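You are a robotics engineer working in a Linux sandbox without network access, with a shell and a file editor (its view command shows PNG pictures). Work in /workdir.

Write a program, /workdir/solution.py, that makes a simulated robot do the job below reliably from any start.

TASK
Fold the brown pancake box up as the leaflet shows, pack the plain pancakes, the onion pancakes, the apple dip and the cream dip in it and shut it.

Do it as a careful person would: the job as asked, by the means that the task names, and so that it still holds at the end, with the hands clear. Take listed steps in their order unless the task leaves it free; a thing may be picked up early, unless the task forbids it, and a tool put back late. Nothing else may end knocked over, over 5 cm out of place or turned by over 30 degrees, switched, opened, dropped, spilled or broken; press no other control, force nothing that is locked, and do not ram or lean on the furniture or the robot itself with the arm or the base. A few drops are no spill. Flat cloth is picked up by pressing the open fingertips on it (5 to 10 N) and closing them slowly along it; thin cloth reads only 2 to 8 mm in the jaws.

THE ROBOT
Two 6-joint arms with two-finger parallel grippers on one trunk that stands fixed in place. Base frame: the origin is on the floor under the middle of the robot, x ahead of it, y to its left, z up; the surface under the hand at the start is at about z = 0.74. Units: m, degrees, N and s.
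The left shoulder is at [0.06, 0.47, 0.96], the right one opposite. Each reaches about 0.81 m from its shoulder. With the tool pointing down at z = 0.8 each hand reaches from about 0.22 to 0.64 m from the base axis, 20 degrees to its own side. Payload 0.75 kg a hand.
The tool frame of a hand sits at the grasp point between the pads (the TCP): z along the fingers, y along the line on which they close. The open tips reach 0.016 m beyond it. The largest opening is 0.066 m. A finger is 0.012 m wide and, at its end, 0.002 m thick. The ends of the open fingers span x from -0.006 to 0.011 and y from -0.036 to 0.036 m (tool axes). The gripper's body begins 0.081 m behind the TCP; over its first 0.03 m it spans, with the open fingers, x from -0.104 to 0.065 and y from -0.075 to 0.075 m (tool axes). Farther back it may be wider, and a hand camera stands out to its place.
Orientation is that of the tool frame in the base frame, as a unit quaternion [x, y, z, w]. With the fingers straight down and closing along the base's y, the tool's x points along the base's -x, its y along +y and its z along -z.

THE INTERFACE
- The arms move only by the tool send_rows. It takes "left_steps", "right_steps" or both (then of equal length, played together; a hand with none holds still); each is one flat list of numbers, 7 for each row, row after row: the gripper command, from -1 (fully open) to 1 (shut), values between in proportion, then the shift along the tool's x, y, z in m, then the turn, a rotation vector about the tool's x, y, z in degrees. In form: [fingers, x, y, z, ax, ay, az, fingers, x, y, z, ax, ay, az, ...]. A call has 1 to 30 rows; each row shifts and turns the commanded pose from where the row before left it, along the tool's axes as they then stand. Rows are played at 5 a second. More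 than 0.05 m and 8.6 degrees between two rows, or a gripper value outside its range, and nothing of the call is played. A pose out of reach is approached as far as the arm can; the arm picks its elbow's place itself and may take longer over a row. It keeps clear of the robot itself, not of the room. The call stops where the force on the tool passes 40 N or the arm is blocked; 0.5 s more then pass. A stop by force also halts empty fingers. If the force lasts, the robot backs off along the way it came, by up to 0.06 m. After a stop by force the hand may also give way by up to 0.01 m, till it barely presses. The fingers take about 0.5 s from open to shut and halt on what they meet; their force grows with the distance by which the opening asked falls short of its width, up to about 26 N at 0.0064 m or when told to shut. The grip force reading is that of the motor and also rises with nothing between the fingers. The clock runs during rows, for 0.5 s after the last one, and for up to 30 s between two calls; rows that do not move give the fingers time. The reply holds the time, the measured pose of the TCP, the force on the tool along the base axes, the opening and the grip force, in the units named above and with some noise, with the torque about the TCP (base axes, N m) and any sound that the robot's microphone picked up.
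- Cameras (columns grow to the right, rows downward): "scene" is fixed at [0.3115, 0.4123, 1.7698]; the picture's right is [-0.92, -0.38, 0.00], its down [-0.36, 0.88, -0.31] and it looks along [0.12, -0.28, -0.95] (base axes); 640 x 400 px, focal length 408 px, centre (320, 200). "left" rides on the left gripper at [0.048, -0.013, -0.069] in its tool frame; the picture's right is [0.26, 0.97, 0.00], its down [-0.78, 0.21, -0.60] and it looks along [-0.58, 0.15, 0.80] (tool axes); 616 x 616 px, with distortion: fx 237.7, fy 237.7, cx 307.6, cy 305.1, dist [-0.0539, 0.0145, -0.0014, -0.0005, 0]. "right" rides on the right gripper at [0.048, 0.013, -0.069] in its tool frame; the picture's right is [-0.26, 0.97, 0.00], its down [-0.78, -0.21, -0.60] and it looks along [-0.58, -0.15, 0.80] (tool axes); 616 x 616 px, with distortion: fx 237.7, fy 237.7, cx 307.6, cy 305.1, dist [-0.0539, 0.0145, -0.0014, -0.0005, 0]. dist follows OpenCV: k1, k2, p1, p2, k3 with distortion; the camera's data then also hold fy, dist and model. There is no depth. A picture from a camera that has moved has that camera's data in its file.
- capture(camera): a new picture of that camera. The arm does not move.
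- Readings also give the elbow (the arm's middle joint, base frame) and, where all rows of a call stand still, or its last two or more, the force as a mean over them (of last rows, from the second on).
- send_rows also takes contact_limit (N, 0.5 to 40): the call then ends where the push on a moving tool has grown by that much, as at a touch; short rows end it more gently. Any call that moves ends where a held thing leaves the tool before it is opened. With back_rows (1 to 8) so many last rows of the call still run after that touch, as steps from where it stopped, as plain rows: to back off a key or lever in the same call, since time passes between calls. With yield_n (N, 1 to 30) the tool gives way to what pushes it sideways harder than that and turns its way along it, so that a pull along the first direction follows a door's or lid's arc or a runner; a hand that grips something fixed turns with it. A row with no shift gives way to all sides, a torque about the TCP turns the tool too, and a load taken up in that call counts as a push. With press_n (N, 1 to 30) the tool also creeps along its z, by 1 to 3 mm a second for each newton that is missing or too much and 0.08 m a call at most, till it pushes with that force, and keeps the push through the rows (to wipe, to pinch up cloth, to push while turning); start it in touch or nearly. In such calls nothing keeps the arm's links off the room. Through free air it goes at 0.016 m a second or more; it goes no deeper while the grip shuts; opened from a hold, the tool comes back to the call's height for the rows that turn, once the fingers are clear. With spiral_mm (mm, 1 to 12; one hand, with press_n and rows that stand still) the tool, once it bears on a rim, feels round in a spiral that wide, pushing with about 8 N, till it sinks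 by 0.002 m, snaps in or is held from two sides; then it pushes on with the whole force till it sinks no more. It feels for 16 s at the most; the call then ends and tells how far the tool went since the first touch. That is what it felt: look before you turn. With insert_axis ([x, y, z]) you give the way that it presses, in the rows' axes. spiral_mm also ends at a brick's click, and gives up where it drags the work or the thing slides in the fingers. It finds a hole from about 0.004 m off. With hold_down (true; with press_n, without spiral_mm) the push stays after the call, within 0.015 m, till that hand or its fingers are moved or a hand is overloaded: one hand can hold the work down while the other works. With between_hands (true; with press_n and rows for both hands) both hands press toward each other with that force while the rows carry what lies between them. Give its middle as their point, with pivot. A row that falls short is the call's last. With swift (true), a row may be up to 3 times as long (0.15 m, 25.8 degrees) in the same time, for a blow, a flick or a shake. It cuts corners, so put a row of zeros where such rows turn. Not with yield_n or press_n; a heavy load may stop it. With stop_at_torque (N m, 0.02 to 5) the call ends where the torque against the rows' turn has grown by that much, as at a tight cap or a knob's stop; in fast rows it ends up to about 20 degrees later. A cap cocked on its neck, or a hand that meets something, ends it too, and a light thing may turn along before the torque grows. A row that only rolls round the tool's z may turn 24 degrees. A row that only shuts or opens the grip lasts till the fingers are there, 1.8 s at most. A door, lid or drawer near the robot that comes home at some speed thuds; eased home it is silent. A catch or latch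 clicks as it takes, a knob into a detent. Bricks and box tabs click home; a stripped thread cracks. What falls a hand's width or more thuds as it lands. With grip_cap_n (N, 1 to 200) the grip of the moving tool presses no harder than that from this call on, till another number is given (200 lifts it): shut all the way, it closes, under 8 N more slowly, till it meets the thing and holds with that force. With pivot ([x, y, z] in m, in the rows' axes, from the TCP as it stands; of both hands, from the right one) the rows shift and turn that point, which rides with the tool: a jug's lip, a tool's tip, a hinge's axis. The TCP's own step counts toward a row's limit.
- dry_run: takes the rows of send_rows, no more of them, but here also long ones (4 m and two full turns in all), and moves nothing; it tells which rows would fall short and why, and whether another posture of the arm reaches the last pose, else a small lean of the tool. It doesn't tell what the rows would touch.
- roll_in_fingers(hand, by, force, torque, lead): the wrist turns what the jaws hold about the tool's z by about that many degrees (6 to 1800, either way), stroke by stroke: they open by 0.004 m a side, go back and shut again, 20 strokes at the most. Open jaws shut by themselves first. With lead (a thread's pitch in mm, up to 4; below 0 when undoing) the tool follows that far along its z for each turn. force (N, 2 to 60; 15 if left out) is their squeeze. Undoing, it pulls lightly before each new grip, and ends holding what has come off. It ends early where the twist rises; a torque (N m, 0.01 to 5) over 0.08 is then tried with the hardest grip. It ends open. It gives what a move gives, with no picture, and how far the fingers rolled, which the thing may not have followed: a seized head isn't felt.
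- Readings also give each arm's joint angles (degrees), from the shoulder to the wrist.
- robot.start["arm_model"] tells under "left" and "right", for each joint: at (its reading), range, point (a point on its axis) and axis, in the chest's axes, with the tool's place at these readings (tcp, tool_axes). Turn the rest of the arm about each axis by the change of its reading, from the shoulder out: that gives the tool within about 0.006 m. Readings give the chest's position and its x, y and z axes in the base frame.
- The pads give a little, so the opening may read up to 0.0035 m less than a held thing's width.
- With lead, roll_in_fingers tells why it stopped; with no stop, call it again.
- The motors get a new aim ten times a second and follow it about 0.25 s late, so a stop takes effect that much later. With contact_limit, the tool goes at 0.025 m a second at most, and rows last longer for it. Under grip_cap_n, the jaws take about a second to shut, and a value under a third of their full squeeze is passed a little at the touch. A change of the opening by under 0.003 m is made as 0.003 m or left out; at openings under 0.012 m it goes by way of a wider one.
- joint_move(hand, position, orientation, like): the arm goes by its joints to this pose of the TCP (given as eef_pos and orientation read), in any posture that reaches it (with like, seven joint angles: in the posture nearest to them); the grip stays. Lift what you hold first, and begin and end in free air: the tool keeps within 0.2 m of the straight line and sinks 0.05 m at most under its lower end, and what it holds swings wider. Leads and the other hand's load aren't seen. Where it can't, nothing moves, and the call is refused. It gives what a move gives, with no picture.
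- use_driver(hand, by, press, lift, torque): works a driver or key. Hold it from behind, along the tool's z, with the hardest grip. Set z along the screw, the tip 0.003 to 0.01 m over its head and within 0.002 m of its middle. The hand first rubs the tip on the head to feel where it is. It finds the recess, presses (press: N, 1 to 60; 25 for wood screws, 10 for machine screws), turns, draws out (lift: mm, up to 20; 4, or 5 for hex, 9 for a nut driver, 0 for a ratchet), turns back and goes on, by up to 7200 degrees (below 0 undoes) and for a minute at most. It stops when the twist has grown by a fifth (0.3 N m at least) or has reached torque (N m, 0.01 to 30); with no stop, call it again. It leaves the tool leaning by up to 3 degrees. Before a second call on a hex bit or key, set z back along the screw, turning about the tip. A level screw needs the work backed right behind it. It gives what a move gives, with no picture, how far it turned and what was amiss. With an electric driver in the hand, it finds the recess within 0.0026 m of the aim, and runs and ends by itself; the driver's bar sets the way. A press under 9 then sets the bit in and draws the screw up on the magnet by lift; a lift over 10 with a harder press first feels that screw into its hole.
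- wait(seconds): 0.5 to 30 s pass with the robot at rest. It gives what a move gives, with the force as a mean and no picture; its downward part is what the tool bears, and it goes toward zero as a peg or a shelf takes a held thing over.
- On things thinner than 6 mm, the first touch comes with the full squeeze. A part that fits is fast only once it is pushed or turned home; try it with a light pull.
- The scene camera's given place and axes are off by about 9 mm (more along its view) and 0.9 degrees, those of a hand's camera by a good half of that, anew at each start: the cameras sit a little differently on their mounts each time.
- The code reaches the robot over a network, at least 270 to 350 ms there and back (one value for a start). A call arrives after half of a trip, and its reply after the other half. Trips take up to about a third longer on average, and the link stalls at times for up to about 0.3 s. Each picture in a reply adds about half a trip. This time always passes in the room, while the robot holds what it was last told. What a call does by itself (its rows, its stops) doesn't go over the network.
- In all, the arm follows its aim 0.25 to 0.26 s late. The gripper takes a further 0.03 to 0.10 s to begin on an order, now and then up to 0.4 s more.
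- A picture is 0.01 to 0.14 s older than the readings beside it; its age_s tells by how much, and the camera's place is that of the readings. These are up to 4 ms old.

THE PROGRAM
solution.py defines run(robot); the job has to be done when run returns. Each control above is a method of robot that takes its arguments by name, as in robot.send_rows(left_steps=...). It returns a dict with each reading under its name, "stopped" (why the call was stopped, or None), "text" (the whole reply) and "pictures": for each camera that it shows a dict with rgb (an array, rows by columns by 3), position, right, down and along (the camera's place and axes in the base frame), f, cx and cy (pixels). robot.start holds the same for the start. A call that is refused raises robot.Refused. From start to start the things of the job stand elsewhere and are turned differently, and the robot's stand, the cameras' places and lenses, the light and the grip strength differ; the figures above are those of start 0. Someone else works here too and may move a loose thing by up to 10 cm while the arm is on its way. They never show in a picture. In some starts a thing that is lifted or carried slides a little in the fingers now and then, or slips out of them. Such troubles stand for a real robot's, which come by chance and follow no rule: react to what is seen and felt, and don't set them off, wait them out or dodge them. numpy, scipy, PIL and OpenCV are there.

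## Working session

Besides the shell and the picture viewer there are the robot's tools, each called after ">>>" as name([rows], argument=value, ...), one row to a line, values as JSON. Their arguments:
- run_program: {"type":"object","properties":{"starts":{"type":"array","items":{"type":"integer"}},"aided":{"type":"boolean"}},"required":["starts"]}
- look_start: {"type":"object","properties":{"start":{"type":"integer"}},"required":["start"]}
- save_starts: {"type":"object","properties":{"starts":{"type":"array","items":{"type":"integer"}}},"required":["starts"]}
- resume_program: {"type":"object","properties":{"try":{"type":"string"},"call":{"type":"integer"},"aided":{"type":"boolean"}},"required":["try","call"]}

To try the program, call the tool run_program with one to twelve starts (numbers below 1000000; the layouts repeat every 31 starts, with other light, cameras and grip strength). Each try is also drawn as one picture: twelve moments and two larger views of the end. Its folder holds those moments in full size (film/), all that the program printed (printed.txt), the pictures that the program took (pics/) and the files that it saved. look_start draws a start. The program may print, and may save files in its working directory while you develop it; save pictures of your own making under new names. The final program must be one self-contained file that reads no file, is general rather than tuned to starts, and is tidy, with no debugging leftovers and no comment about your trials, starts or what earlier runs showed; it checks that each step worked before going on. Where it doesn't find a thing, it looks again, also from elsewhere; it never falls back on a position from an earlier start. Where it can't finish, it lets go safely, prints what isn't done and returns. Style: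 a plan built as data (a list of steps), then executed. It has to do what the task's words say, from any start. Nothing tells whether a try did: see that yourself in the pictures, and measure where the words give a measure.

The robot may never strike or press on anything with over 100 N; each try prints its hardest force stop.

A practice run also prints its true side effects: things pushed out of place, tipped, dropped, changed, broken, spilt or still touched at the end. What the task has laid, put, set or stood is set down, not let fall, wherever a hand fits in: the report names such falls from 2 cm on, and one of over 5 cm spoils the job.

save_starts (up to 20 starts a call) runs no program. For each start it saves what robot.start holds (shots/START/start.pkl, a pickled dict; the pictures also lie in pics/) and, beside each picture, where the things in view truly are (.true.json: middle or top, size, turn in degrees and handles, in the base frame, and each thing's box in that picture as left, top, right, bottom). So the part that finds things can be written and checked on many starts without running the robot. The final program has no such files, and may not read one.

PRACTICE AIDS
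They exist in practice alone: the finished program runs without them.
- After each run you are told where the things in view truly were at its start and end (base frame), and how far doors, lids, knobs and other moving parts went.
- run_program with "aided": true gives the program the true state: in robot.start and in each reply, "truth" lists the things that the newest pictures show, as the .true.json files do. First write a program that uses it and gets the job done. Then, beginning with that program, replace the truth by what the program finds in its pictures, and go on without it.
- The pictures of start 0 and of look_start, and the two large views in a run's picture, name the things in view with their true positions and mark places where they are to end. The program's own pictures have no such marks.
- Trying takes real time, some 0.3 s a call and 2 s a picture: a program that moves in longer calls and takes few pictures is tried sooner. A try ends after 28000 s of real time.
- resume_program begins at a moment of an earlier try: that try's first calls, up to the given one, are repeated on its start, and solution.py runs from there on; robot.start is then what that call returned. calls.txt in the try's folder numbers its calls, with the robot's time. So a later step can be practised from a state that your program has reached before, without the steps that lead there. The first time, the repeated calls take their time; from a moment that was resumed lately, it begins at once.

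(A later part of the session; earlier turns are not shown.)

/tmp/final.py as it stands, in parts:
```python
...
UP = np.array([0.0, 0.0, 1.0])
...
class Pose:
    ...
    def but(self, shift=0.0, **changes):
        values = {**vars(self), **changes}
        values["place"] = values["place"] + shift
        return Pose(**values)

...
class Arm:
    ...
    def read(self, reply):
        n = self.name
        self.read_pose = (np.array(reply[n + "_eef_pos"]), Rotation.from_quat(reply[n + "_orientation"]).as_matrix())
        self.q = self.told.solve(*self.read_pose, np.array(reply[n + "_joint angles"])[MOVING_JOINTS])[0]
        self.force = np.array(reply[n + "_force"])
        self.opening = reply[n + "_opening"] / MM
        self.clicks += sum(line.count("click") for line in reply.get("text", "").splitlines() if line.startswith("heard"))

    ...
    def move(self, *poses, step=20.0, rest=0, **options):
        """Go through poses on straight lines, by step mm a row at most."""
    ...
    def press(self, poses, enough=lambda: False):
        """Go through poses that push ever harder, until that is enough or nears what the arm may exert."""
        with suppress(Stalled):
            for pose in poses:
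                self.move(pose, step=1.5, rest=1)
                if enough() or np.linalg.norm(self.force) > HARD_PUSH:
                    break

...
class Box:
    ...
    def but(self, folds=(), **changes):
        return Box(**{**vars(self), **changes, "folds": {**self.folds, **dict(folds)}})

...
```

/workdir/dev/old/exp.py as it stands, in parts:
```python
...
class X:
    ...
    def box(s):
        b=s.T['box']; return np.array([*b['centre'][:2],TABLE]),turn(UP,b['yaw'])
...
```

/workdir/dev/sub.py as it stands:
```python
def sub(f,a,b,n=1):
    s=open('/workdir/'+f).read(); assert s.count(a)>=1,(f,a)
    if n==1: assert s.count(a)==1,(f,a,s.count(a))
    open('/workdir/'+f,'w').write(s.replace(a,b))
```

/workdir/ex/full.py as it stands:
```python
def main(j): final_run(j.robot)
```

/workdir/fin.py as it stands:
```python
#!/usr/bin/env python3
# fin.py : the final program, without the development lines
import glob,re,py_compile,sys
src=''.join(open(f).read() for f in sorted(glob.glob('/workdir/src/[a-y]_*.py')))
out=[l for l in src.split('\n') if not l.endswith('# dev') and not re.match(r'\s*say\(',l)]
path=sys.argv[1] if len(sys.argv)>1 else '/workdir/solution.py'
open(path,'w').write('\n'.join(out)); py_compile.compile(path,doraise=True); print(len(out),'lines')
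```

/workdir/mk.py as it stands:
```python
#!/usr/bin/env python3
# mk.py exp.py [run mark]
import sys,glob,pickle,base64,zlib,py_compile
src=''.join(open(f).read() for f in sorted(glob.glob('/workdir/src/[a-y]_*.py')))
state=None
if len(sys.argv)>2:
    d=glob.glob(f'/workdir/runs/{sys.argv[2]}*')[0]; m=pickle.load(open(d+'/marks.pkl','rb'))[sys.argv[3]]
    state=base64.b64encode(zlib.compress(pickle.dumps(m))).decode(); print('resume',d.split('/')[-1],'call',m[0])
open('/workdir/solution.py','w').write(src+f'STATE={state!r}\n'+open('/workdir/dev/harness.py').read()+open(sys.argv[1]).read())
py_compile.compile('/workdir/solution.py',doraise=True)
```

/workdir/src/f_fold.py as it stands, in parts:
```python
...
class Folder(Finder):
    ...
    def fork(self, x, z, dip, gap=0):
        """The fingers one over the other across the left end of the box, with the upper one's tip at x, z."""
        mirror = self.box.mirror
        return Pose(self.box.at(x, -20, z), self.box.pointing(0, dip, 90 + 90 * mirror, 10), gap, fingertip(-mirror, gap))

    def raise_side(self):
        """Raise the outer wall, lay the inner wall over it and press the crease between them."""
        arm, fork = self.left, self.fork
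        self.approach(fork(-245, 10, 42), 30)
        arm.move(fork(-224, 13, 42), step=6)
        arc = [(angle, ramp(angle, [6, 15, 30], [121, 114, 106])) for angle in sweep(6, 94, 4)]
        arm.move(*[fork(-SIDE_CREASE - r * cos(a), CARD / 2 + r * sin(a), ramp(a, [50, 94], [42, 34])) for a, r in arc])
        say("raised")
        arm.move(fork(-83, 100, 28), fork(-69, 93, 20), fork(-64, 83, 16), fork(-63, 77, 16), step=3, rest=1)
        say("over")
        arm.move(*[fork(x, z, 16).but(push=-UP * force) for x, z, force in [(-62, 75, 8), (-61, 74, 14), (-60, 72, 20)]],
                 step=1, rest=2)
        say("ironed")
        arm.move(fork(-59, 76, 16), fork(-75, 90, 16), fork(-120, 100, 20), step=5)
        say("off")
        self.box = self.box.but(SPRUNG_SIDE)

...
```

```bash
cd /workdir; sed -n '107,125p;143,176p;180,194p' runs/063_start18/printed.txt | sed -E 's/ (lbe|lfe|liw|low|lwt)=[0-9]+ (lbe|lfe|liw|low|lwt)=[0-9]+ (liw|low|lwt)=[0-9]+ low=90 lwt=9[45]//' | cut -c1-190; echo; for r in 059 062 060 061 057; do echo $r; grep -h -A14 "raise the right outer" runs/$r*/printed.txt | grep -vE "STOP|==" | sed -E 's/ (lbe|lfe|liw|low|lwt)=[0-9]+//g' | cut -c1-150; done
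```

```text
== 13 raise the left outer wall #205 t=566 d(-5,-7,0) bw~88 fw~89 lfe=87 liw=23 rbe=-22 rfe=-18
#209 raised l(-96,-20,107) e(-0.2,-0.2,-0.3) F(-3,2,4) op0.0 | d(-3,-7,0) tilt9 bw~88 fw~89 lbe=89 lfe=89 liw=24 low=86 lwt=2 rfe=-18 riw=2 row=5 rwt=2
#210 over l(-62,-20,78) e(0.7,0.0,1.4) F(-2,-5,8) op0.0 | d(-4,-5,0) bw~88 fw=89 lbe=92 lfe=92 liw=66 low=90 lwt=16
#211 ironed l(-57,-20,73) e(3.5,-0.1,0.8) F(0,-2,27) op0.0 | d(-4,-5,0) bw~88 fw=89 lbe=90 lfe=90 liw=33 low=90 lwt=81 rfe=-18
#212 off l(-117,-21,99) e(3.4,-0.7,-1.2) F(0,0,-7) op0.0 | d(-4,-5,0) bw~88 fw~89 lbe=86 lfe=87 liw=33 low=51 lwt=42 rfe=-18
== 14 roll the left inner wall down #212 t=595 d(-4,-5,0) bw~88 fw~89 lbe=86 lfe=87 liw=33 low=51 lwt=42 rfe=-18
#215 rolled l(-62,-21,30) e(3.8,-0.9,0.9) F(-5,-7,4) op46.4 | d(-4,-5,0) bw~88 fw=89 lbe=90 lfe=90 liw=56 low=90 lwt=82 rfe=-18
#216 low l(-73,-20,19) e(3.8,0.2,0.1) F(-4,-5,4) op41.2 | d(-4,-5,0) bw~88 fw=89 lbe=90 lfe=90 liw=60 low=89 lwt=95 rfe=-18
#217 STOP stopped in row 4 (left hand): the held thing left the tool; the commanded pose is now the measured one
#219 closed l(-92,-20,25) e(3.4,0.3,-0.1) F(5,3,6) op22.3 | d(-4,-5,0) bw~88 fw=89 lbe=90 lfe=90 liw=105 low=90 lwt=70 rfe=-18
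#220 squeezed l(-92,-20,24) e(2.7,0.5,-0.5) F(3,3,8) op15.7 | d(-4,-5,0) bw~87 fw=89 lbe=90 lfe=90 liw=111 low=90 lwt=69 rfe=-18
#222 STOP stopped in row 4 (left hand): the held thing left the tool; the commanded pose is now the measured one
#224 seated l(-100,-21,17) e(0.3,-0.5,-0.3) F(-0,-0,3) op8.7 | d(-4,-5,0) bw~87 fw=88 lbe=90 lfe=90 liw=102 low=90 lwt=78 rfe=-18
#226 off l(-99,-32,112) e(1.0,-1.1,-2.7) F(-1,1,-8) op39.7 | d(-4,-5,0) bw~87 fw~88 lbe=90 lfe=90 liw=101 low=90 lwt=78 rfe=-18
== 15 press the left tabs home #226 t=627 d(-4,-5,0) bw~87 fw~88 lbe=90 lfe=90 liw=101 low=90 lwt=78 rfe=-18
#230 NOTE heard: click, click
#231 press l(-98,-14,65) e(0.4,0.6,1.2) F(-2,-2,25) op43.8 | d(-4,-5,0) bw~88 fw~88 lbe=90 lfe=90 liw=90 low=90 lwt=90 rfe=-18
#232 press l(-98,-14,65) e(0.4,0.6,1.2) F(-0,-2,27) op43.8 | d(-4,-5,0) bw~88 fw~88 lbe=90 lfe=90 liw=90 low=90 lwt=90 rfe=-18
#233 press l(-98,-14,65) e(0.5,0.7,1.2) F(2,3,34) op43.8 | d(-4,-5,0) bw~88 fw~88 lbe=90 lfe=90 liw=90 low=90 lwt=90 rfe=-18
== 18 swing in the right back ear #274 t=750 d(-5,-7,0) bw~88 fw=89 riw=23
#276 behind l(-137,126,33) e(-1.2,3.3,0.4) F(-2,5,4) op0.0 | d(-5,-7,0) bw~88 fw=89 rbe=-22
#279 swung l(-59,47,17) e(-2.8,-0.6,-0.3) F(-3,7,3) op0.0 | d(-5,-7,0) fw~89 bw=90 rbe=155
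#280 eased l(-119,23,17) e(-0.6,0.1,-0.8) F(2,-10,-8) op0.0 | d(-5,-7,0) bw~89 fw~89 rbe=86 rfe=-18 riw=23
== 19 swing in the right front ear #281 t=779 d(-5,-7,0) bw~89 fw=89 riw=23
#283 behind l(-140,-114,28) e(-1.1,4.0,-1.7) F(-2,8,5) op0.0 | d(-5,-7,0) bw~89 fw=89 rfe=-18
#286 swung l(-57,-47,18) e(-1.4,0.3,0.5) F(-3,3,3) op0.0 | d(-5,-7,0) bw~89 fw=89 rbe=86 rfe=171
#287 eased l(-119,-21,17) e(-1.3,2.3,-0.9) F(2,-2,-7) op0.0 | d(-5,-7,0) bw~89 fw~89 rbe=86 rfe=95 riw=23
  fit [-0.4 -0.3 -0. ] [0.2 0.2 0.1] 218 agree 0.99 left back ear 93+-7 left front ear 87+-7
#292 looked l(-201,-21,121) e(-0.9,-0.9,1.2) F(0,-0,4) op65.8 | d(-5,-6,0) bw=90 fw=89 riw=23
== 20 square the right back ear #292 t=812 d(-5,-6,0) bw=90 fw=89 riw=23
#295 nipped l(-100,20,30) e(0.5,0.5,0.0) F(1,-3,5) op2.0 | d(-5,-6,0) bw~89 fw~89 rbe=90 rfe=95
== 21 square the right front ear #298 t=827 d(-5,-6,0) bw~89 fw=89 rfe=95 riw=23
#301 nipped l(-99,-18,30) e(1.5,2.4,0.3) F(2,-3,6) op2.0 | d(-5,-6,0) bw~89 fw~89 rbe=86 rfe=90
== 22 stand the long walls upright for the right end #304 t=839 d(-5,-6,0) bw=90 fw=89 rfe=90 riw=23
== 23 raise the right outer wall #304 t=839 d(-5,-6,0) bw=90 fw=89 rfe=90 riw=23
#308 raised l(-98,-20,108) e(-2.0,0.5,0.8) F(-3,8,6) op0.0 | d(-5,-6,0) bw~89 fw~89 rfe=90 riw=45 row=70 rwt=10
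#309 over l(-63,-20,79) e(0.3,0.0,2.2) F(-4,10,11) op0.0 | d(-5,-6,0) bw~89 fw~89 rbe=90 rfe=90 riw=68 row=90 rwt=13
#310 ironed l(-60,-19,76) e(0.2,0.6,4.3) F(-1,5,30) op0.0 | d(-5,-6,0) bw~89 fw~89 rbe=90 rfe=90 riw=44 row=90 rwt=48
#311 off l(-120,-19,99) e(0.2,0.7,-0.7) F(0,-9,-8) op0.0 | d(-5,-6,0) bw~89 fw~89 rfe=90 riw=37 row=57 rwt=25
== 24 roll the right inner wall down #311 t=864 d(-5,-6,0) bw~89 fw~89 rfe=90 riw=37 row=57 rwt=25
#314 rolled l(-65,-19,32) e(1.0,0.5,2.9) F(-6,8,3) op44.7 | d(-5,-6,0) bw~89 fw~89 rbe=90 rfe=90 riw=88 row=88 rwt=53
#315 low l(-74,-18,21) e(2.9,1.8,1.8) F(-6,9,4) op39.7 | d(-5,-6,0) bw~89 fw~89 rbe=90 rfe=90 riw=104 row=88 rwt=52
#316 closed l(-90,-19,25) e(4.6,0.9,0.0) F(11,-12,-7) op20.3 | d(-5,-6,0) bw~89 fw~89 rbe=90 rfe=90 riw=123 row=90 rwt=52
#317 squeezed l(-92,-20,28) e(3.5,0.3,3.0) F(6,-7,-3) op14.5 | d(-5,-6,-1) tilt1 bw~90 fw~89 rbe=90 rfe=90 riw=122 row=90 rwt=57
#319 STOP stopped in row 4 (left hand): the held thing left the tool; the commanded pose is now the measured one
#321 seated l(-99,-21,17) e(0.9,-1.3,0.4) F(0,-1,7) op9.9 | d(-5,-6,-1) bw~89 fw~89 rbe=90 rfe=90 riw=120 row=90 rwt=59
#323 off l(-101,-29,112) e(-1.0,1.0,-2.8) F(1,1,-7) op39.7 | d(-5,-6,-1) bw~89 fw~89 rfe=89 riw=70 rwt=33
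== 25 press the right tabs home #323 t=893 d(-5,-6,-1) bw~89 fw~89 rfe=89 riw=70 rwt=33
#328 press l(-97,-16,65) e(0.9,-0.8,1.4) F(-0,-2,25) op43.8 | d(-5,-6,-1) bw~89 fw~89 rbe=88 rfe=90 riw=84 row=48 rwt=37
#329 press l(-97,-16,65) e(0.9,-0.8,1.4) F(0,0,25) op43.8 | d(-5,-6,-1) bw~89 fw~89 rbe=89 rfe=91 riw=84 row=48 rwt=37
#330 press l(-97,-16,65) e(1.0,-0.9,1.2) F(2,-3,33) op43.8 | d(-5,-6,-1) bw~89 fw~89 rbe=91 rfe=92 riw=86 row=49 rwt=36
#331 press l(-97,-16,65) e(1.3,-0.9,1.3) F(-1,-1,34) op43.8 | d(-5,-6,-1) bw~89 fw~89 rbe=93 rfe=94 riw=86 row=49 rwt=35
#332 press l(-97,-16,65) e(1.4,-0.9,1.3) F(-1,-0,37) op43.8 | d(-5,-6,-1) bw~90 fw~89 rbe=94 rfe=96 riw=86 row=49 rwt=35
== 22' stand the long walls upright for the right end #351 t=948 d(-5,-4,-0) bw~90 fw~89 rbe=87 rfe=95 riw=70 row=49 rwt=33
#354 hold r(86,-15,61) e(-0.2,1.0,-2.4) F(10,10,28) op60.0 | d(-5,-4,-0) bw=90 fw=90
== 23' raise the right outer wall #354 t=959 d(-5,-4,-0) bw=90 fw=90
#358 raised l(-97,-19,105) e(-0.6,1.0,-1.9) F(-2,9,4) op0.0 | d(-5,-4,-0) bw~90 fw~89 rfe=95 riw=70 row=49 rwt=33
#359 over l(-63,-21,77) e(-0.1,-0.6,0.1) F(-1,8,6) op0.0 | d(-5,-4,-0) bw~90 fw~89 rbe=87 rfe=95 riw=80 row=50 rwt=35
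#360 ironed l(-63,-19,71) e(-2.6,0.8,-0.5) F(-3,4,24) op0.0 | d(-5,-4,-0) bw~89 fw~89 rbe=92 rfe=96 riw=86 row=50 rwt=35
#361 off l(-120,-20,100) e(0.2,0.2,-0.4) F(1,-7,-8) op0.0 | d(-5,-4,-0) bw~89 fw~89 rfe=95 riw=70 row=48 rwt=33
== 24' roll the right inner wall down #361 t=984 d(-5,-4,-0) bw~89 fw~89 rfe=95 riw=70 row=48 rwt=33
#364 rolled l(-65,-21,29) e(0.8,-1.0,0.4) F(-7,9,3) op45.2 | d(-5,-4,-0) bw~89 fw~89 rbe=90 rfe=94 riw=98 row=88 rwt=44
#365 low l(-74,-19,20) e(2.7,1.3,0.5) F(-6,9,3) op41.2 | d(-5,-4,-0) bw~89 fw~89 rbe=90 rfe=90 riw=110 row=88 rwt=46
#366 closed l(-91,-20,24) e(4.4,0.1,-1.3) F(10,-12,-7) op20.9 | d(-5,-3,-0) bw~89 fw~89 rbe=90 rfe=90 riw=123 row=90 rwt=51
#367 squeezed l(-92,-20,27) e(3.0,-0.3,1.9) F(5,-5,-3) op15.1 | d(-5,-3,-0) tilt1 bw~90 fw~89 rbe=90 rfe=90 riw=122 row=90 rwt=58
#369 STOP stopped in row 5 (left hand): the held thing left the tool; the commanded pose is now the measured one
#371 seated l(-99,-20,18) e(0.7,-0.4,0.8) F(1,-2,7) op9.9 | d(-5,-3,-0) bw~90 fw~89 rbe=90 rfe=90 riw=120 row=90 rwt=58
#373 off l(-101,-32,113) e(-0.7,-1.6,-2.4) F(0,0,-7) op40.0 | d(-5,-3,-0) bw~90 fw~89 rfe=89 riw=72 rwt=33

059
#299 raised l(-97,-20,107) e(-1.0,0.0,-0.1) F(-3,7,5) op0.0 | d(-1,-7,-0) bw~90 fw~89 rfe=88 riw=44 row=73 rwt=10
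#300 over l(-63,-20,80) e(0.0,-0.3,2.9) F(-3,3,8) op0.0 | d(-1,-7,-0) bw~90 fw=89 rbe=91 rfe=90 riw=66 row=90 rwt=14
#301 ironed l(-59,-19,74) e(1.1,0.5,1.9) F(1,4,24) op0.0 | d(-1,-7,-0) bw~90 fw=89 rbe=91 rfe=90 riw=34 row=90 rwt=77
#302 off l(-118,-19,100) e(1.8,0.7,0.4) F(2,-9,-8) op0.0 | d(-1,-7,-0) bw~90 fw~89 rbe=91 rfe=87 riw=34 row=50 rwt=41
#305 rolled l(-65,-19,30) e(0.9,1.0,0.6) F(-7,8,4) op45.2 | d(-1,-7,-0) bw~90 fw=89 rbe=91 rfe=90 riw=59 row=88 rwt=82
#306 low l(-75,-17,20) e(2.1,2.9,0.8) F(-5,8,4) op39.5 | d(-1,-7,-0) bw~90 fw=89 rbe=90 rfe=90 riw=64 row=89 rwt=93
#309 closed l(-93,-19,26) e(2.5,0.9,1.1) F(2,-1,4) op22.2 | d(-1,-6,-1) bw~90 fw~89 rbe=90 rfe=90 riw=106 row=90 rwt=70
#310 squeezed l(-92,-19,26) e(3.4,1.3,1.3) F(-3,7,6) op15.6 | d(-0,-6,-0) bw~90 fw~89 rbe=90 rfe=90 riw=113 row=90 rwt=67
#314 seated l(-99,-20,16) e(0.6,0.5,-0.8) F(0,-0,6) op9.5 | d(-1,-6,-1) bw~90 fw~89 rbe=90 rfe=90 riw=103 row=90 rwt=77
#316 off l(-102,-28,112) e(-1.6,2.6,-3.4) F(1,-0,-6) op39.5 | d(-0,-6,-1) bw~90 fw~89 rfe=90 riw=102 row=90 rwt=77
062
#366 raised l(-97,-22,108) e(-1.0,-2.2,1.0) F(-2,7,6) op0.0 | d(-12,6,1) bw~89 fw~88 rfe=90 riw=40 row=75 rwt=9
#367 over l(-64,-22,80) e(-1.3,-1.7,3.4) F(-4,10,13) op0.0 | d(-12,6,1) bw~89 fw~88 rbe=90 rfe=90 riw=66 row=90 rwt=14
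#368 ironed l(-60,-21,74) e(0.0,-1.5,2.1) F(-1,3,29) op0.0 | d(-12,6,1) bw~89 fw~88 rbe=90 rfe=90 riw=33 row=90 rwt=81
#369 off l(-119,-18,98) e(0.6,1.7,-1.9) F(1,-7,-10) op0.0 | d(-12,6,1) bw~89 fw~88 rbe=86 rfe=90 riw=33 row=50 rwt=42
#372 rolled l(-66,-19,30) e(0.4,0.5,0.9) F(-6,8,5) op45.1 | d(-12,6,1) bw~89 fw~88 rbe=89 rfe=90 riw=59 row=88 rwt=84
#373 low l(-74,-19,19) e(2.8,0.9,-0.3) F(-5,8,4) op41.5 | d(-12,6,1) bw~89 fw~88 rbe=90 rfe=90 riw=61 row=89 rwt=95
#374 closed l(-90,-19,25) e(5.1,0.6,-0.1) F(11,-12,-7) op23.6 | d(-11,6,1) bw~89 fw~88 rbe=90 rfe=91 riw=99 row=90 rwt=73
#375 squeezed l(-93,-19,25) e(2.5,0.6,0.3) F(4,-3,-6) op16.2 | d(-11,6,1) bw~89 fw~88 rbe=90 rfe=90 riw=111 row=90 rwt=69
#379 seated l(-100,-20,16) e(0.2,0.4,-1.0) F(0,1,5) op9.5 | d(-12,6,1) bw~89 fw~88 rbe=90 rfe=90 riw=100 row=90 rwt=80
#381 off l(-102,-30,112) e(-1.8,-0.0,-3.5) F(1,-2,-8) op39.4 | d(-12,6,1) bw~89 fw~88 rfe=90 riw=100 row=90 rwt=80
#385 NOTE heard: click, click
060
Stopped, since 4 tries to crease the back wall have failed. Not done: crease the back wall; swing in the left back ear; swing in the left front ear; s
061
#318 raised l(-97,-20,108) e(-1.3,0.1,0.3) F(-2,6,4) op0.0 | d(-4,2,-0) bw~89 fw~89 rbe=90 rfe=90 riw=44 row=73 rwt=10
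#319 over l(-64,-21,79) e(-1.4,-0.6,2.0) F(-3,9,9) op0.0 | d(-4,2,-0) bw~89 fw=89 rbe=90 rfe=90 riw=66 row=90 rwt=15
#320 ironed l(-60,-20,72) e(-0.0,0.2,0.4) F(-0,6,27) op0.0 | d(-4,2,-0) bw~89 fw=89 rbe=90 rfe=90 riw=34 row=90 rwt=82
#321 off l(-119,-20,99) e(1.1,0.4,-0.9) F(-0,-10,-9) op0.0 | d(-4,2,-0) bw~89 fw~89 rbe=90 rfe=90 riw=33 row=50 rwt=42
#324 rolled l(-64,-19,30) e(1.7,0.9,1.2) F(-6,9,4) op45.2 | d(-4,2,-0) bw~89 fw=89 rbe=90 rfe=90 riw=58 row=90 rwt=82
#325 low l(-75,-19,20) e(1.7,1.0,1.1) F(-7,8,3) op39.4 | d(-4,2,-0) bw~89 fw=89 rbe=90 rfe=90 riw=62 row=89 rwt=94
Could not roll the right inner wall down: the right arm's move was refused: row 1 steps farther than a row can; nothing moved.
  fit [1.2 1.7 1.2] [0.2 0.1 0.1] 281 agree 0.78
#344 looked l(-396,90,222) e(-0.7,-1.0,2.5) F(-0,-1,5) op65.9 | d(-6,4,-0) bw~89 fw~89 rbe=88 rfe=88 riw=56 row=52 rwt=50
#347 hold r(87,-15,62) e(0.7,0.9,-0.8) F(4,2,33) op60.1 | d(-6,4,-0) bw=89 fw=89
#351 raised l(-96,-19,108) e(0.0,1.5,0.3) F(-3,9,4) op0.0 | d(-6,4,-0) bw~89 fw~89 rfe=88 riw=56 row=52 rwt=50
#352 over l(-63,-19,78) e(-0.1,1.1,1.0) F(-1,7,6) op0.0 | d(-6,4,-0) bw~89 fw~89 rbe=88 rfe=88 riw=61 row=51 rwt=54
#353 ironed l(-63,-18,71) e(-3.1,1.8,-0.6) F(-3,9,26) op0.0 | d(-6,5,-0) bw~89 fw~89 rbe=92 rfe=92 riw=72 row=52 rwt=48
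#354 off l(-120,-20,100) e(0.3,0.4,-0.5) F(1,-10,-9) op0.0 | d(-6,5,-0) bw~89 fw~89 rfe=90 riw=56 row=50 rwt=50
#357 rolled l(-67,-20,30) e(-0.6,-0.4,1.4) F(-7,10,3) op44.9 | d(-6,5,-0) bw~89 fw~89 rbe=90 rfe=90 riw=73 row=90 rwt=67
#358 low l(-78,-20,20) e(-0.9,0.2,1.0) F(-9,10,4) op41.3 | d(-6,5,-0) bw~89 fw~89 rbe=90 rfe=90 riw=82 row=89 rwt=74
Could not roll the right inner wall down: the right arm's move was refused: row 1 steps farther than a row can; nothing moved.
  fit [-1.6 -1.1  0.4] [0.2 0.2 0.1] 278 agree 0.80
#377 looked l(-397,101,222) e(-0.6,-0.8,2.1) F(0,-1,4) op65.9 | d(-6,4,-1) bw~89 fw~89 rbe=88 rfe=88 riw=59 row=52 rwt=50
#380 hold r(87,-15,62) e(0.9,0.5,-0.8) F(5,3,32) op60.1 | d(-6,4,-1) bw=89 fw=89
#384 raised l(-96,-19,107) e(-0.2,1.5,-0.7) F(-1,9,3) op0.0 | d(-6,5,-1) bw~89 fw~89 rfe=88 riw=59 row=52 rwt=50
#385 over l(-63,-18,77) e(-0.0,1.6,0.2) F(-1,9,6) op0.0 | d(-6,5,-1) bw~89 fw~89 rbe=88 rfe=88 riw=62 row=51 rwt=53
#386 ironed l(-63,-18,71) e(-2.6,1.6,-0.6) F(-4,7,27) op0.0 | d(-6,5,-1) bw~89 fw~89 rbe=91 rfe=91 riw=71 row=52 rwt=49
#387 off l(-120,-20,100) e(0.1,0.2,-0.2) F(1,-9,-9) op0.0 | d(-6,5,-1) bw~89 fw~89 rfe=90 riw=59 row=51 rwt=50
#390 rolled l(-66,-20,30) e(-0.5,-0.0,1.2) F(-7,11,4) op45.2 | d(-6,5,-1) bw~89 fw~89 rbe=90 rfe=90 riw=74 row=90 rwt=66
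#391 low l(-77,-20,20) e(-0.3,-0.2,0.8) F(-8,10,4) op41.3 | d(-6,5,-1) bw~89 fw~89 rbe=90 rfe=90 riw=84 row=89 rwt=72
Could not roll the right inner wall down: the right arm's move was refused: row 1 steps farther than a row can; nothing moved.
  fit [-1.5 -1.3  0.2] [0.2 0.1 0.1] 278 agree 0.82
#410 looked l(-397,116,222) e(-0.2,-0.1,1.9) F(-0,-1,4) op65.5 | d(-7,5,-1) bw~89 fw~89 rbe=88 rfe=88 riw=60 row=52 rwt=50
#413 hold r(86,-15,63) e(0.4,0.7,-0.3) F(8,7,32) op60.1 | d(-7,5,-1) bw=89 fw=89
#417 raised l(-96,-18,106) e(0.1,2.2,-1.3) F(-2,9,4) op0.0 | d(-7,5,-1) bw~89 fw~89 rfe=88 riw=60 row=52 rwt=50
#418 over l(-63,-19,77) e(0.3,1.1,0.1) F(-1,9,6) op0.0 | d(-7,5,-1) bw~89 fw~89 rbe=88 rfe=88 riw=63 row=52 rwt=53
#419 ironed l(-63,-18,72) e(-2.7,2.5,-0.4) F(-3,8,28) op0.0 | d(-7,5,-1) bw~89 fw~89 rbe=90 rfe=90 riw=67 row=52 rwt=52
#420 off l(-120,-20,100) e(-0.2,-0.4,-0.4) F(0,-10,-9) op0.0 | d(-7,5,-1) bw~89 fw~89 rfe=90 riw=60 row=52 rwt=50
#423 rolled l(-67,-21,29) e(-0.8,-0.7,0.4) F(-7,10,3) op45.2 | d(-7,5,-1) bw~89 fw~89 rbe=90 rfe=90 riw=75 row=90 rwt=65
#424 low l(-78,-20,20) e(-0.6,-0.5,1.1) F(-7,11,4) op39.4 | d(-7,5,-1) bw~89 fw~89 rbe=90 rfe=90 riw=84 row=90 rwt=72
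#425 closed l(-94,-22,25) e(0.7,-2.2,-0.2) F(7,-12,-7) op21.1 | d(-6,5,-1) bw~89 fw~89 rbe=90 rfe=90 riw=105 row=90 rwt=69
#426 squeezed l(-96,-23,28) e(-0.6,-3.3,3.2) F(4,-10,-2) op14.8 | d(-6,6,-1) tilt1 bw~89 fw~89 rbe=90 rfe=90 riw=114 row=90 rwt=66
Could not roll the right inner wall down: the right arm's move was refused: row 1 steps farther than a row can; nothing moved.
  fit [-1.3 -0.3  0.4] [0.2 0.2 0.1] 164 agree 0.47
  fit [-0.4 -4.4 -0. ] [0.1 0.2 0.1] 356 agree 0.81
057
```

```bash
cd /workdir; cat > /tmp/e1.py <<'EOF'
exec(open('/workdir/dev/sub.py').read())
sub('src/f_fold.py','''        arm.move(*[fork(x, z, 16).but(push=-UP * force) for x, z, force in [(-62, 75, 8), (-61, 74, 14), (-60, 72, 20)]],
                 step=1, rest=2)
''','''        arm.press([fork(*pose).but(push=self.box.axes @ [0.35, 0, -1] * force)
                   for *pose, force in [(-61, 74, 16, 14), (-60, 72, 16, 20), (-58, 67, 23, 20), (-56, 61.5, 30, 20)]])
''')
EOF
python3 /tmp/e1.py
./mk.py ex/full.py 063 23
```

```text
resume 063_start18 call 304
```

>>> resume_program(try="063_start18", call=304, aided=true)

```text
start 18: the program crashed; ended at 839 s after 0 calls; force stops 0; side effects: cake box left roll is still touched; picture: runs/064_start18/film.png
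truly, at the start (base frame, m): brown pancake box middle [0.329, 0.253, 0.741], turned -112.0 degrees; plain pancakes middle [0.387, -0.068, 0.757], turned -81.0 degrees; brown pancake box inside top [0.333, 0.251, 0.743], turned -112.0 degrees; onion pancakes middle [0.305, -0.164, 0.757], turned -81.0 degrees; apple dip middle [0.4, -0.149, 0.757], turned -81.0 degrees; cream dip middle [0.292, -0.083, 0.757], turned -81.0 degrees; brown pancake box right outer wall middle [0.279, 0.127, 0.741], turned to 0.0 degrees (shut 90.0, open 0.0); brown pancake box right wall top middle [0.266, 0.095, 0.741], turned to 0.0 degrees (shut 90.0, open 0.0); brown pancake box right back ear middle [0.373, 0.094, 0.741], turned to 0.0 degrees (shut 90.0, open 0.0); small red tray middle [0.346, -0.116, 0.746], turned -81.0 degrees; brown pancake box right inner wall middle [0.254, 0.063, 0.741], turned to 0.0 degrees (shut 90.0, open 0.0); brown pancake box right front ear middle [0.188, 0.168, 0.741], turned to -0.0 degrees (shut 90.0, open 0.0); brown pancake box back wall middle [0.422, 0.216, 0.741], turned to -0.0 degrees (shut 90.0, open 0.0); brown pancake box front wall middle [0.236, 0.29, 0.741], turned to 0.0 degrees (shut 90.0, open 0.0); brown pancake box right lid wing middle [0.474, 0.071, 0.741], turned to 0.0 degrees (shut 90.0, open 0.0); brown pancake box lid middle [0.514, 0.179, 0.741], turned to 0.0 degrees (shut 90.0, open 0.0)
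truly, at the end (base frame, m): brown pancake box middle [0.4, 0.192, 0.741], turned 96.0 degrees; plain pancakes middle [0.387, -0.068, 0.757], turned -81.0 degrees; brown pancake box inside top [0.396, 0.192, 0.743], turned 96.0 degrees; onion pancakes middle [0.305, -0.164, 0.757], turned -81.0 degrees; apple dip middle [0.4, -0.149, 0.757], turned -81.0 degrees; cream dip middle [0.292, -0.083, 0.757], turned -81.0 degrees; brown pancake box left wall top middle [0.41, 0.092, 0.804], turned to 94.9 degrees (shut 90.0, open 0.0); brown pancake box left inner wall middle [0.409, 0.096, 0.773], turned to 85.4 degrees (shut 90.0, open 0.0); brown pancake box left outer wall middle [0.41, 0.089, 0.773], turned to 89.7 degrees (shut 90.0, open 0.0); brown pancake box left front ear middle [0.448, 0.096, 0.772], turned to 89.6 degrees (shut 90.0, open 0.0); brown pancake box left back ear middle [0.372, 0.089, 0.772], turned to 89.6 degrees (shut 90.0, open 0.0); brown pancake box left lid wing middle [0.342, 0.07, 0.874], turned to 1.1 degrees (shut 90.0, open 0.0); brown pancake box front wall middle [0.469, 0.199, 0.773], turned to 89.4 degrees (shut 90.0, open 0.0); brown pancake box right front ear middle [0.428, 0.295, 0.772], turned to 90.3 degrees (shut 90.0, open 0.0); brown pancake box right inner wall middle [0.38, 0.393, 0.754], turned to 23.3 degrees (shut 90.0, open 0.0); brown pancake box back wall middle [0.331, 0.185, 0.773], turned to 89.7 degrees (shut 90.0, open 0.0)
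truly, parts that move: brown pancake box right outer wall turns from 90 (shut) to 0 (open) degrees: 0 at the start, -2.9 to 5.4 on the way, 0 at the end; brown pancake box right wall top turns from 90 (shut) to 0 (open) degrees: 0 at the start, -0.4 to 1.8 on the way, -0.4 at the end; brown pancake box right back ear turns from 90 (shut) to 0 (open) degrees: 0 at the start, -44.1 to 155.5 on the way, 86.4 at the end; brown pancake box right inner wall turns from 90 (shut) to 0 (open) degrees: 0 at the start, 0 to 51.9 on the way, 23.3 at the end; brown pancake box right front ear turns from 90 (shut) to 0 (open) degrees: -0 at the start, -39 to 170.7 on the way, 90.3 at the end; brown pancake box back wall turns from 90 (shut) to 0 (open) degrees: -0 at the start, -0.3 to 153.1 on the way, 89.7 at the end; brown pancake box front wall turns from 90 (shut) to 0 (open) degrees: 0 at the start, 0 to 151.8 on the way, 89.4 at the end; brown pancake box right lid wing turns from 90 (shut) to 0 (open) degrees: 0 at the start, 0 to 0.1 on the way, 0.1 at the end
== end  #304 t=839 d(-5,-6,0) bw=90 fw=89 lbe=90 lfe=90 liw=85 low=90 lwt=95 rfe=90 riw=23
Traceback (most recent call last):
  File "solution.py", line 1646, in run
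    try: main(J)
         ~~~~^^^
  File "solution.py", line 1649, in main
    def main(j): final_run(j.robot)
                 ~~~~~~~~~^^^^^^^^^
  File "solution.py", line 1564, in run
    job, index, failures = Closer(robot), 0, Counter()
                           ~~~~~~^^^^^^^
  File "solution.py", line 796, in __init__
    self.left, self.right = Arm(robot, "left"), Arm(robot, "right")
                            ~~~^^^^^^^^^^^^^^^
  File "solution.py", line 241, in __init__
    (p, R), (place, axes) = self.read_pose, camera_pose(robot.start["pictures"][name])
                                                        ~~~~~~~~~~~~~~~~~~~~~~~^^^^^^
KeyError: 'left'
```

```bash
cd /workdir; sed -i "s|^state=None|src=src.replace('Closer(robot), 0,','None, 0,')\nstate=None|" mk.py; ./mk.py ex/full.py 063 23; grep -n "None, 0, Counter" solution.py
```

```text
resume 063_start18 call 304
1564:    job, index, failures = None, 0, Counter()
```

>>> resume_program(try="063_start18", call=304, aided=true)

```text
start 18: the program ran to its end; ended at 1681 s after 325 calls; force stops 0; side effects: gift tray was pushed out of place; cake box right roll is still touched; picture: runs/065_start18/film.png
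truly, at the start (base frame, m): brown pancake box middle [0.329, 0.253, 0.741], turned -112.0 degrees; plain pancakes middle [0.387, -0.068, 0.757], turned -81.0 degrees; brown pancake box inside top [0.333, 0.251, 0.743], turned -112.0 degrees; onion pancakes middle [0.305, -0.164, 0.757], turned -81.0 degrees; apple dip middle [0.4, -0.149, 0.757], turned -81.0 degrees; cream dip middle [0.292, -0.083, 0.757], turned -81.0 degrees; brown pancake box right outer wall middle [0.279, 0.127, 0.741], turned to 0.0 degrees (shut 90.0, open 0.0); brown pancake box right wall top middle [0.266, 0.095, 0.741], turned to 0.0 degrees (shut 90.0, open 0.0); brown pancake box right back ear middle [0.373, 0.094, 0.741], turned to 0.0 degrees (shut 90.0, open 0.0); small red tray middle [0.346, -0.116, 0.746], turned -81.0 degrees; brown pancake box right inner wall middle [0.254, 0.063, 0.741], turned to 0.0 degrees (shut 90.0, open 0.0); brown pancake box right front ear middle [0.188, 0.168, 0.741], turned to -0.0 degrees (shut 90.0, open 0.0); brown pancake box back wall middle [0.422, 0.216, 0.741], turned to -0.0 degrees (shut 90.0, open 0.0); brown pancake box front wall middle [0.236, 0.29, 0.741], turned to 0.0 degrees (shut 90.0, open 0.0); brown pancake box right lid wing middle [0.474, 0.071, 0.741], turned to 0.0 degrees (shut 90.0, open 0.0); brown pancake box lid middle [0.514, 0.179, 0.741], turned to 0.0 degrees (shut 90.0, open 0.0)
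truly, at the end (base frame, m): brown pancake box right wall top middle [0.346, -0.283, 0.99], turned to 87.4 degrees (shut 90.0, open 0.0); brown pancake box right lid wing middle [0.345, -0.303, 0.972], turned to 93.1 degrees (shut 90.0, open 0.0); brown pancake box right inner wall middle [0.346, -0.31, 0.975], turned to 92.0 degrees (shut 90.0, open 0.0); brown pancake box right outer wall middle [0.346, -0.314, 0.981], turned to 89.5 degrees (shut 90.0, open 0.0); brown pancake box right front ear middle [0.308, -0.314, 0.98], turned to 89.6 degrees (shut 90.0, open 0.0); brown pancake box lid middle [0.342, -0.247, 0.897], turned to 90.6 degrees (shut 90.0, open 0.0); brown pancake box tuck flap middle [0.275, -0.276, 0.888], turned to 89.0 degrees (shut 90.0, open 0.0); brown pancake box front wall middle [0.272, -0.276, 0.889], turned to 89.4 degrees (shut 90.0, open 0.0); brown pancake box back wall middle [0.41, -0.273, 0.882], turned to 90.9 degrees (shut 90.0, open 0.0); brown pancake box left lid wing middle [0.336, -0.234, 0.802], turned to 88.9 degrees (shut 90.0, open 0.0); brown pancake box left wall top middle [0.336, -0.208, 0.805], turned to 94.7 degrees (shut 90.0, open 0.0); brown pancake box left inner wall middle [0.336, -0.238, 0.796], turned to 84.7 degrees (shut 90.0, open 0.0); brown pancake box left outer wall middle [0.336, -0.235, 0.79], turned to 89.6 degrees (shut 90.0, open 0.0); small red tray middle [0.328, -0.177, 0.746], turned -93.0 degrees
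truly, parts that move: brown pancake box right outer wall turns from 90 (shut) to 0 (open) degrees: 0 at the start, 0 to 90.4 on the way, 89.5 at the end; brown pancake box right wall top turns from 90 (shut) to 0 (open) degrees: 0 at the start, -0.4 to 96.8 on the way, 87.4 at the end; brown pancake box right back ear turns from 90 (shut) to 0 (open) degrees: 0 at the start, 0 to 90.1 on the way, 89.6 at the end; brown pancake box right inner wall turns from 90 (shut) to 0 (open) degrees: 0 at the start, 0 to 112 on the way, 92 at the end; brown pancake box right front ear turns from 90 (shut) to 0 (open) degrees: -0 at the start, -0 to 91.2 on the way, 89.6 at the end; brown pancake box back wall turns from 90 (shut) to 0 (open) degrees: -0 at the start, -0 to 91.2 on the way, 90.9 at the end; brown pancake box front wall turns from 90 (shut) to 0 (open) degrees: 0 at the start, 0 to 89.6 on the way, 89.4 at the end; brown pancake box right lid wing turns from 90 (shut) to 0 (open) degrees: 0 at the start, 0 to 172 on the way, 93.1 at the end
ree 0.92 lid 36+-0
#578 looked l(-202,-17,122) e(-1.5,3.4,1.6) F(-1,2,4) op66.1 | d(-4,-4,1) bw~91 fw=90 llw=87 lwt=95 l=34 rbe=90 rfe=90 riw=85 rlw=93 row=90 rwt=95
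== 35 shut the lid #578 t=1564 d(-4,-4,1) bw~91 fw=90 llw=87 lwt=95 l=34 rbe=90 rfe=90 riw=85 rlw=93 row=90 rwt=95
#582 astride l(-18,-2,133) e(2.1,1.3,0.3) F(7,10,-0) op56.3 | d(-4,-4,1) bw~91 fw~89 llw=88 lwt=95 l=46 rbe=90 rfe=90 riw=85 rlw=93 row=90 rwt=95 tf=82
#583 astride l(-18,-8,126) e(2.2,-0.7,-1.6) F(6,7,1) op51.0 | d(-4,-4,1) bw~91 fw=90 llw=88 l=52 rbe=90 rfe=90 riw=85 rlw=93 row=90 rwt=95 tf=94
#584 astride l(-18,-15,121) e(2.4,-3.0,-1.0) F(8,5,-1) op42.9 | d(-4,-4,1) bw~91 fw=90 llw=88 l=56 rbe=90 rfe=90 riw=85 rlw=93 row=90 rwt=95 tf=106
#585 astride l(-18,-22,107) e(2.4,-2.6,-2.8) F(1,-1,7) op42.9 | d(-4,-4,1) bw~91 fw=90 llw=88 l=65 rbe=90 rfe=90 riw=85 rlw=93 row=90 rwt=95 tf=107
#586 astride l(-18,-25,99) e(2.4,-1.6,-1.7) F(-3,-5,5) op41.5 | d(-4,-4,1) bw~91 fw=90 llw=88 l=69 rbe=90 rfe=90 riw=85 rlw=93 row=90 rwt=95 tf=106
#587 STOP stopped in row 3 (left hand): the held thing left the tool; the commanded pose is now the measured one
#589 astride l(-19,-29,88) e(1.4,-2.2,-2.7) F(4,3,-4) op40.6 | d(-4,-3,1) bw~91 fw=90 llw=89 l=76 rbe=90 rfe=90 riw=85 rlw=93 row=90 rwt=95 tf=100
#590 freed l(-23,-28,77) e(-2.5,0.1,-6.2) F(-6,-5,2) op66.1 | d(-4,-3,1) bw~91 fw=90 llw=89 l=81 rbe=90 rfe=90 riw=85 rlw=93 row=90 rwt=95 tf=97
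#591 down l(-23,-31,63) e(-3.0,-1.4,-4.8) F(1,2,6) op66.1 | d(-4,-3,1) bw~91 fw=89 llw=89 l=90 rbe=90 rfe=90 riw=85 rlw=93 row=90 rwt=95 tf=90
#592 pushed l(-23,-32,61) e(-3.3,-1.5,-6.8) F(1,1,12) op66.1 | d(-4,-3,1) bw~91 fw=89 llw=89 l=91 rbe=90 rfe=90 riw=85 rlw=93 row=90 rwt=95 tf=89
#593 off l(-22,-36,116) e(-2.1,-1.2,-2.3) F(1,1,-7) op66.1 | d(-4,-3,1) bw~91 fw=89 lwt=95 l=91 rbe=90 rfe=90 riw=85 rlw=93 row=90 rwt=95 tf=89
  fit [0. 0. 0.] [8. 8. 4.] 0 agree 0.00 lid 89+-8
  fit [0. 0. 0.] [8. 8. 4.] 0 agree 0.00 lid 89+-8
  fit [0. 0. 0.] [8. 8. 4.] 0 agree 0.00 lid 89+-8
Could not shut the lid: the box is not to be found.
  fit [3.7 1.1 1.1] [4.5 7.8 3.5] 1 agree 0.00 lid 36+-8 left outer 90+-8
  fit [ 0.2 -0.6 -0.2] [6.2 7.6 3.7] 5 agree 0.00 lid 33+-2 left outer 90+-6
scan lid 0
  fit [0.1 0.  0. ] [6.2 7.9 3.8] 1 agree 0.00 lid 0+-8 left outer 90+-6
Stopped, since the box is not to be found. Not done: shut the lid; take the hands away.
== end  #629 t=1681 d(291,65,83) tilt68 bw=91 fw=89 liw=85 llw=89 low=90 lwt=95 l=91 rlw=93 row=90 rwt=87 tf=89
```

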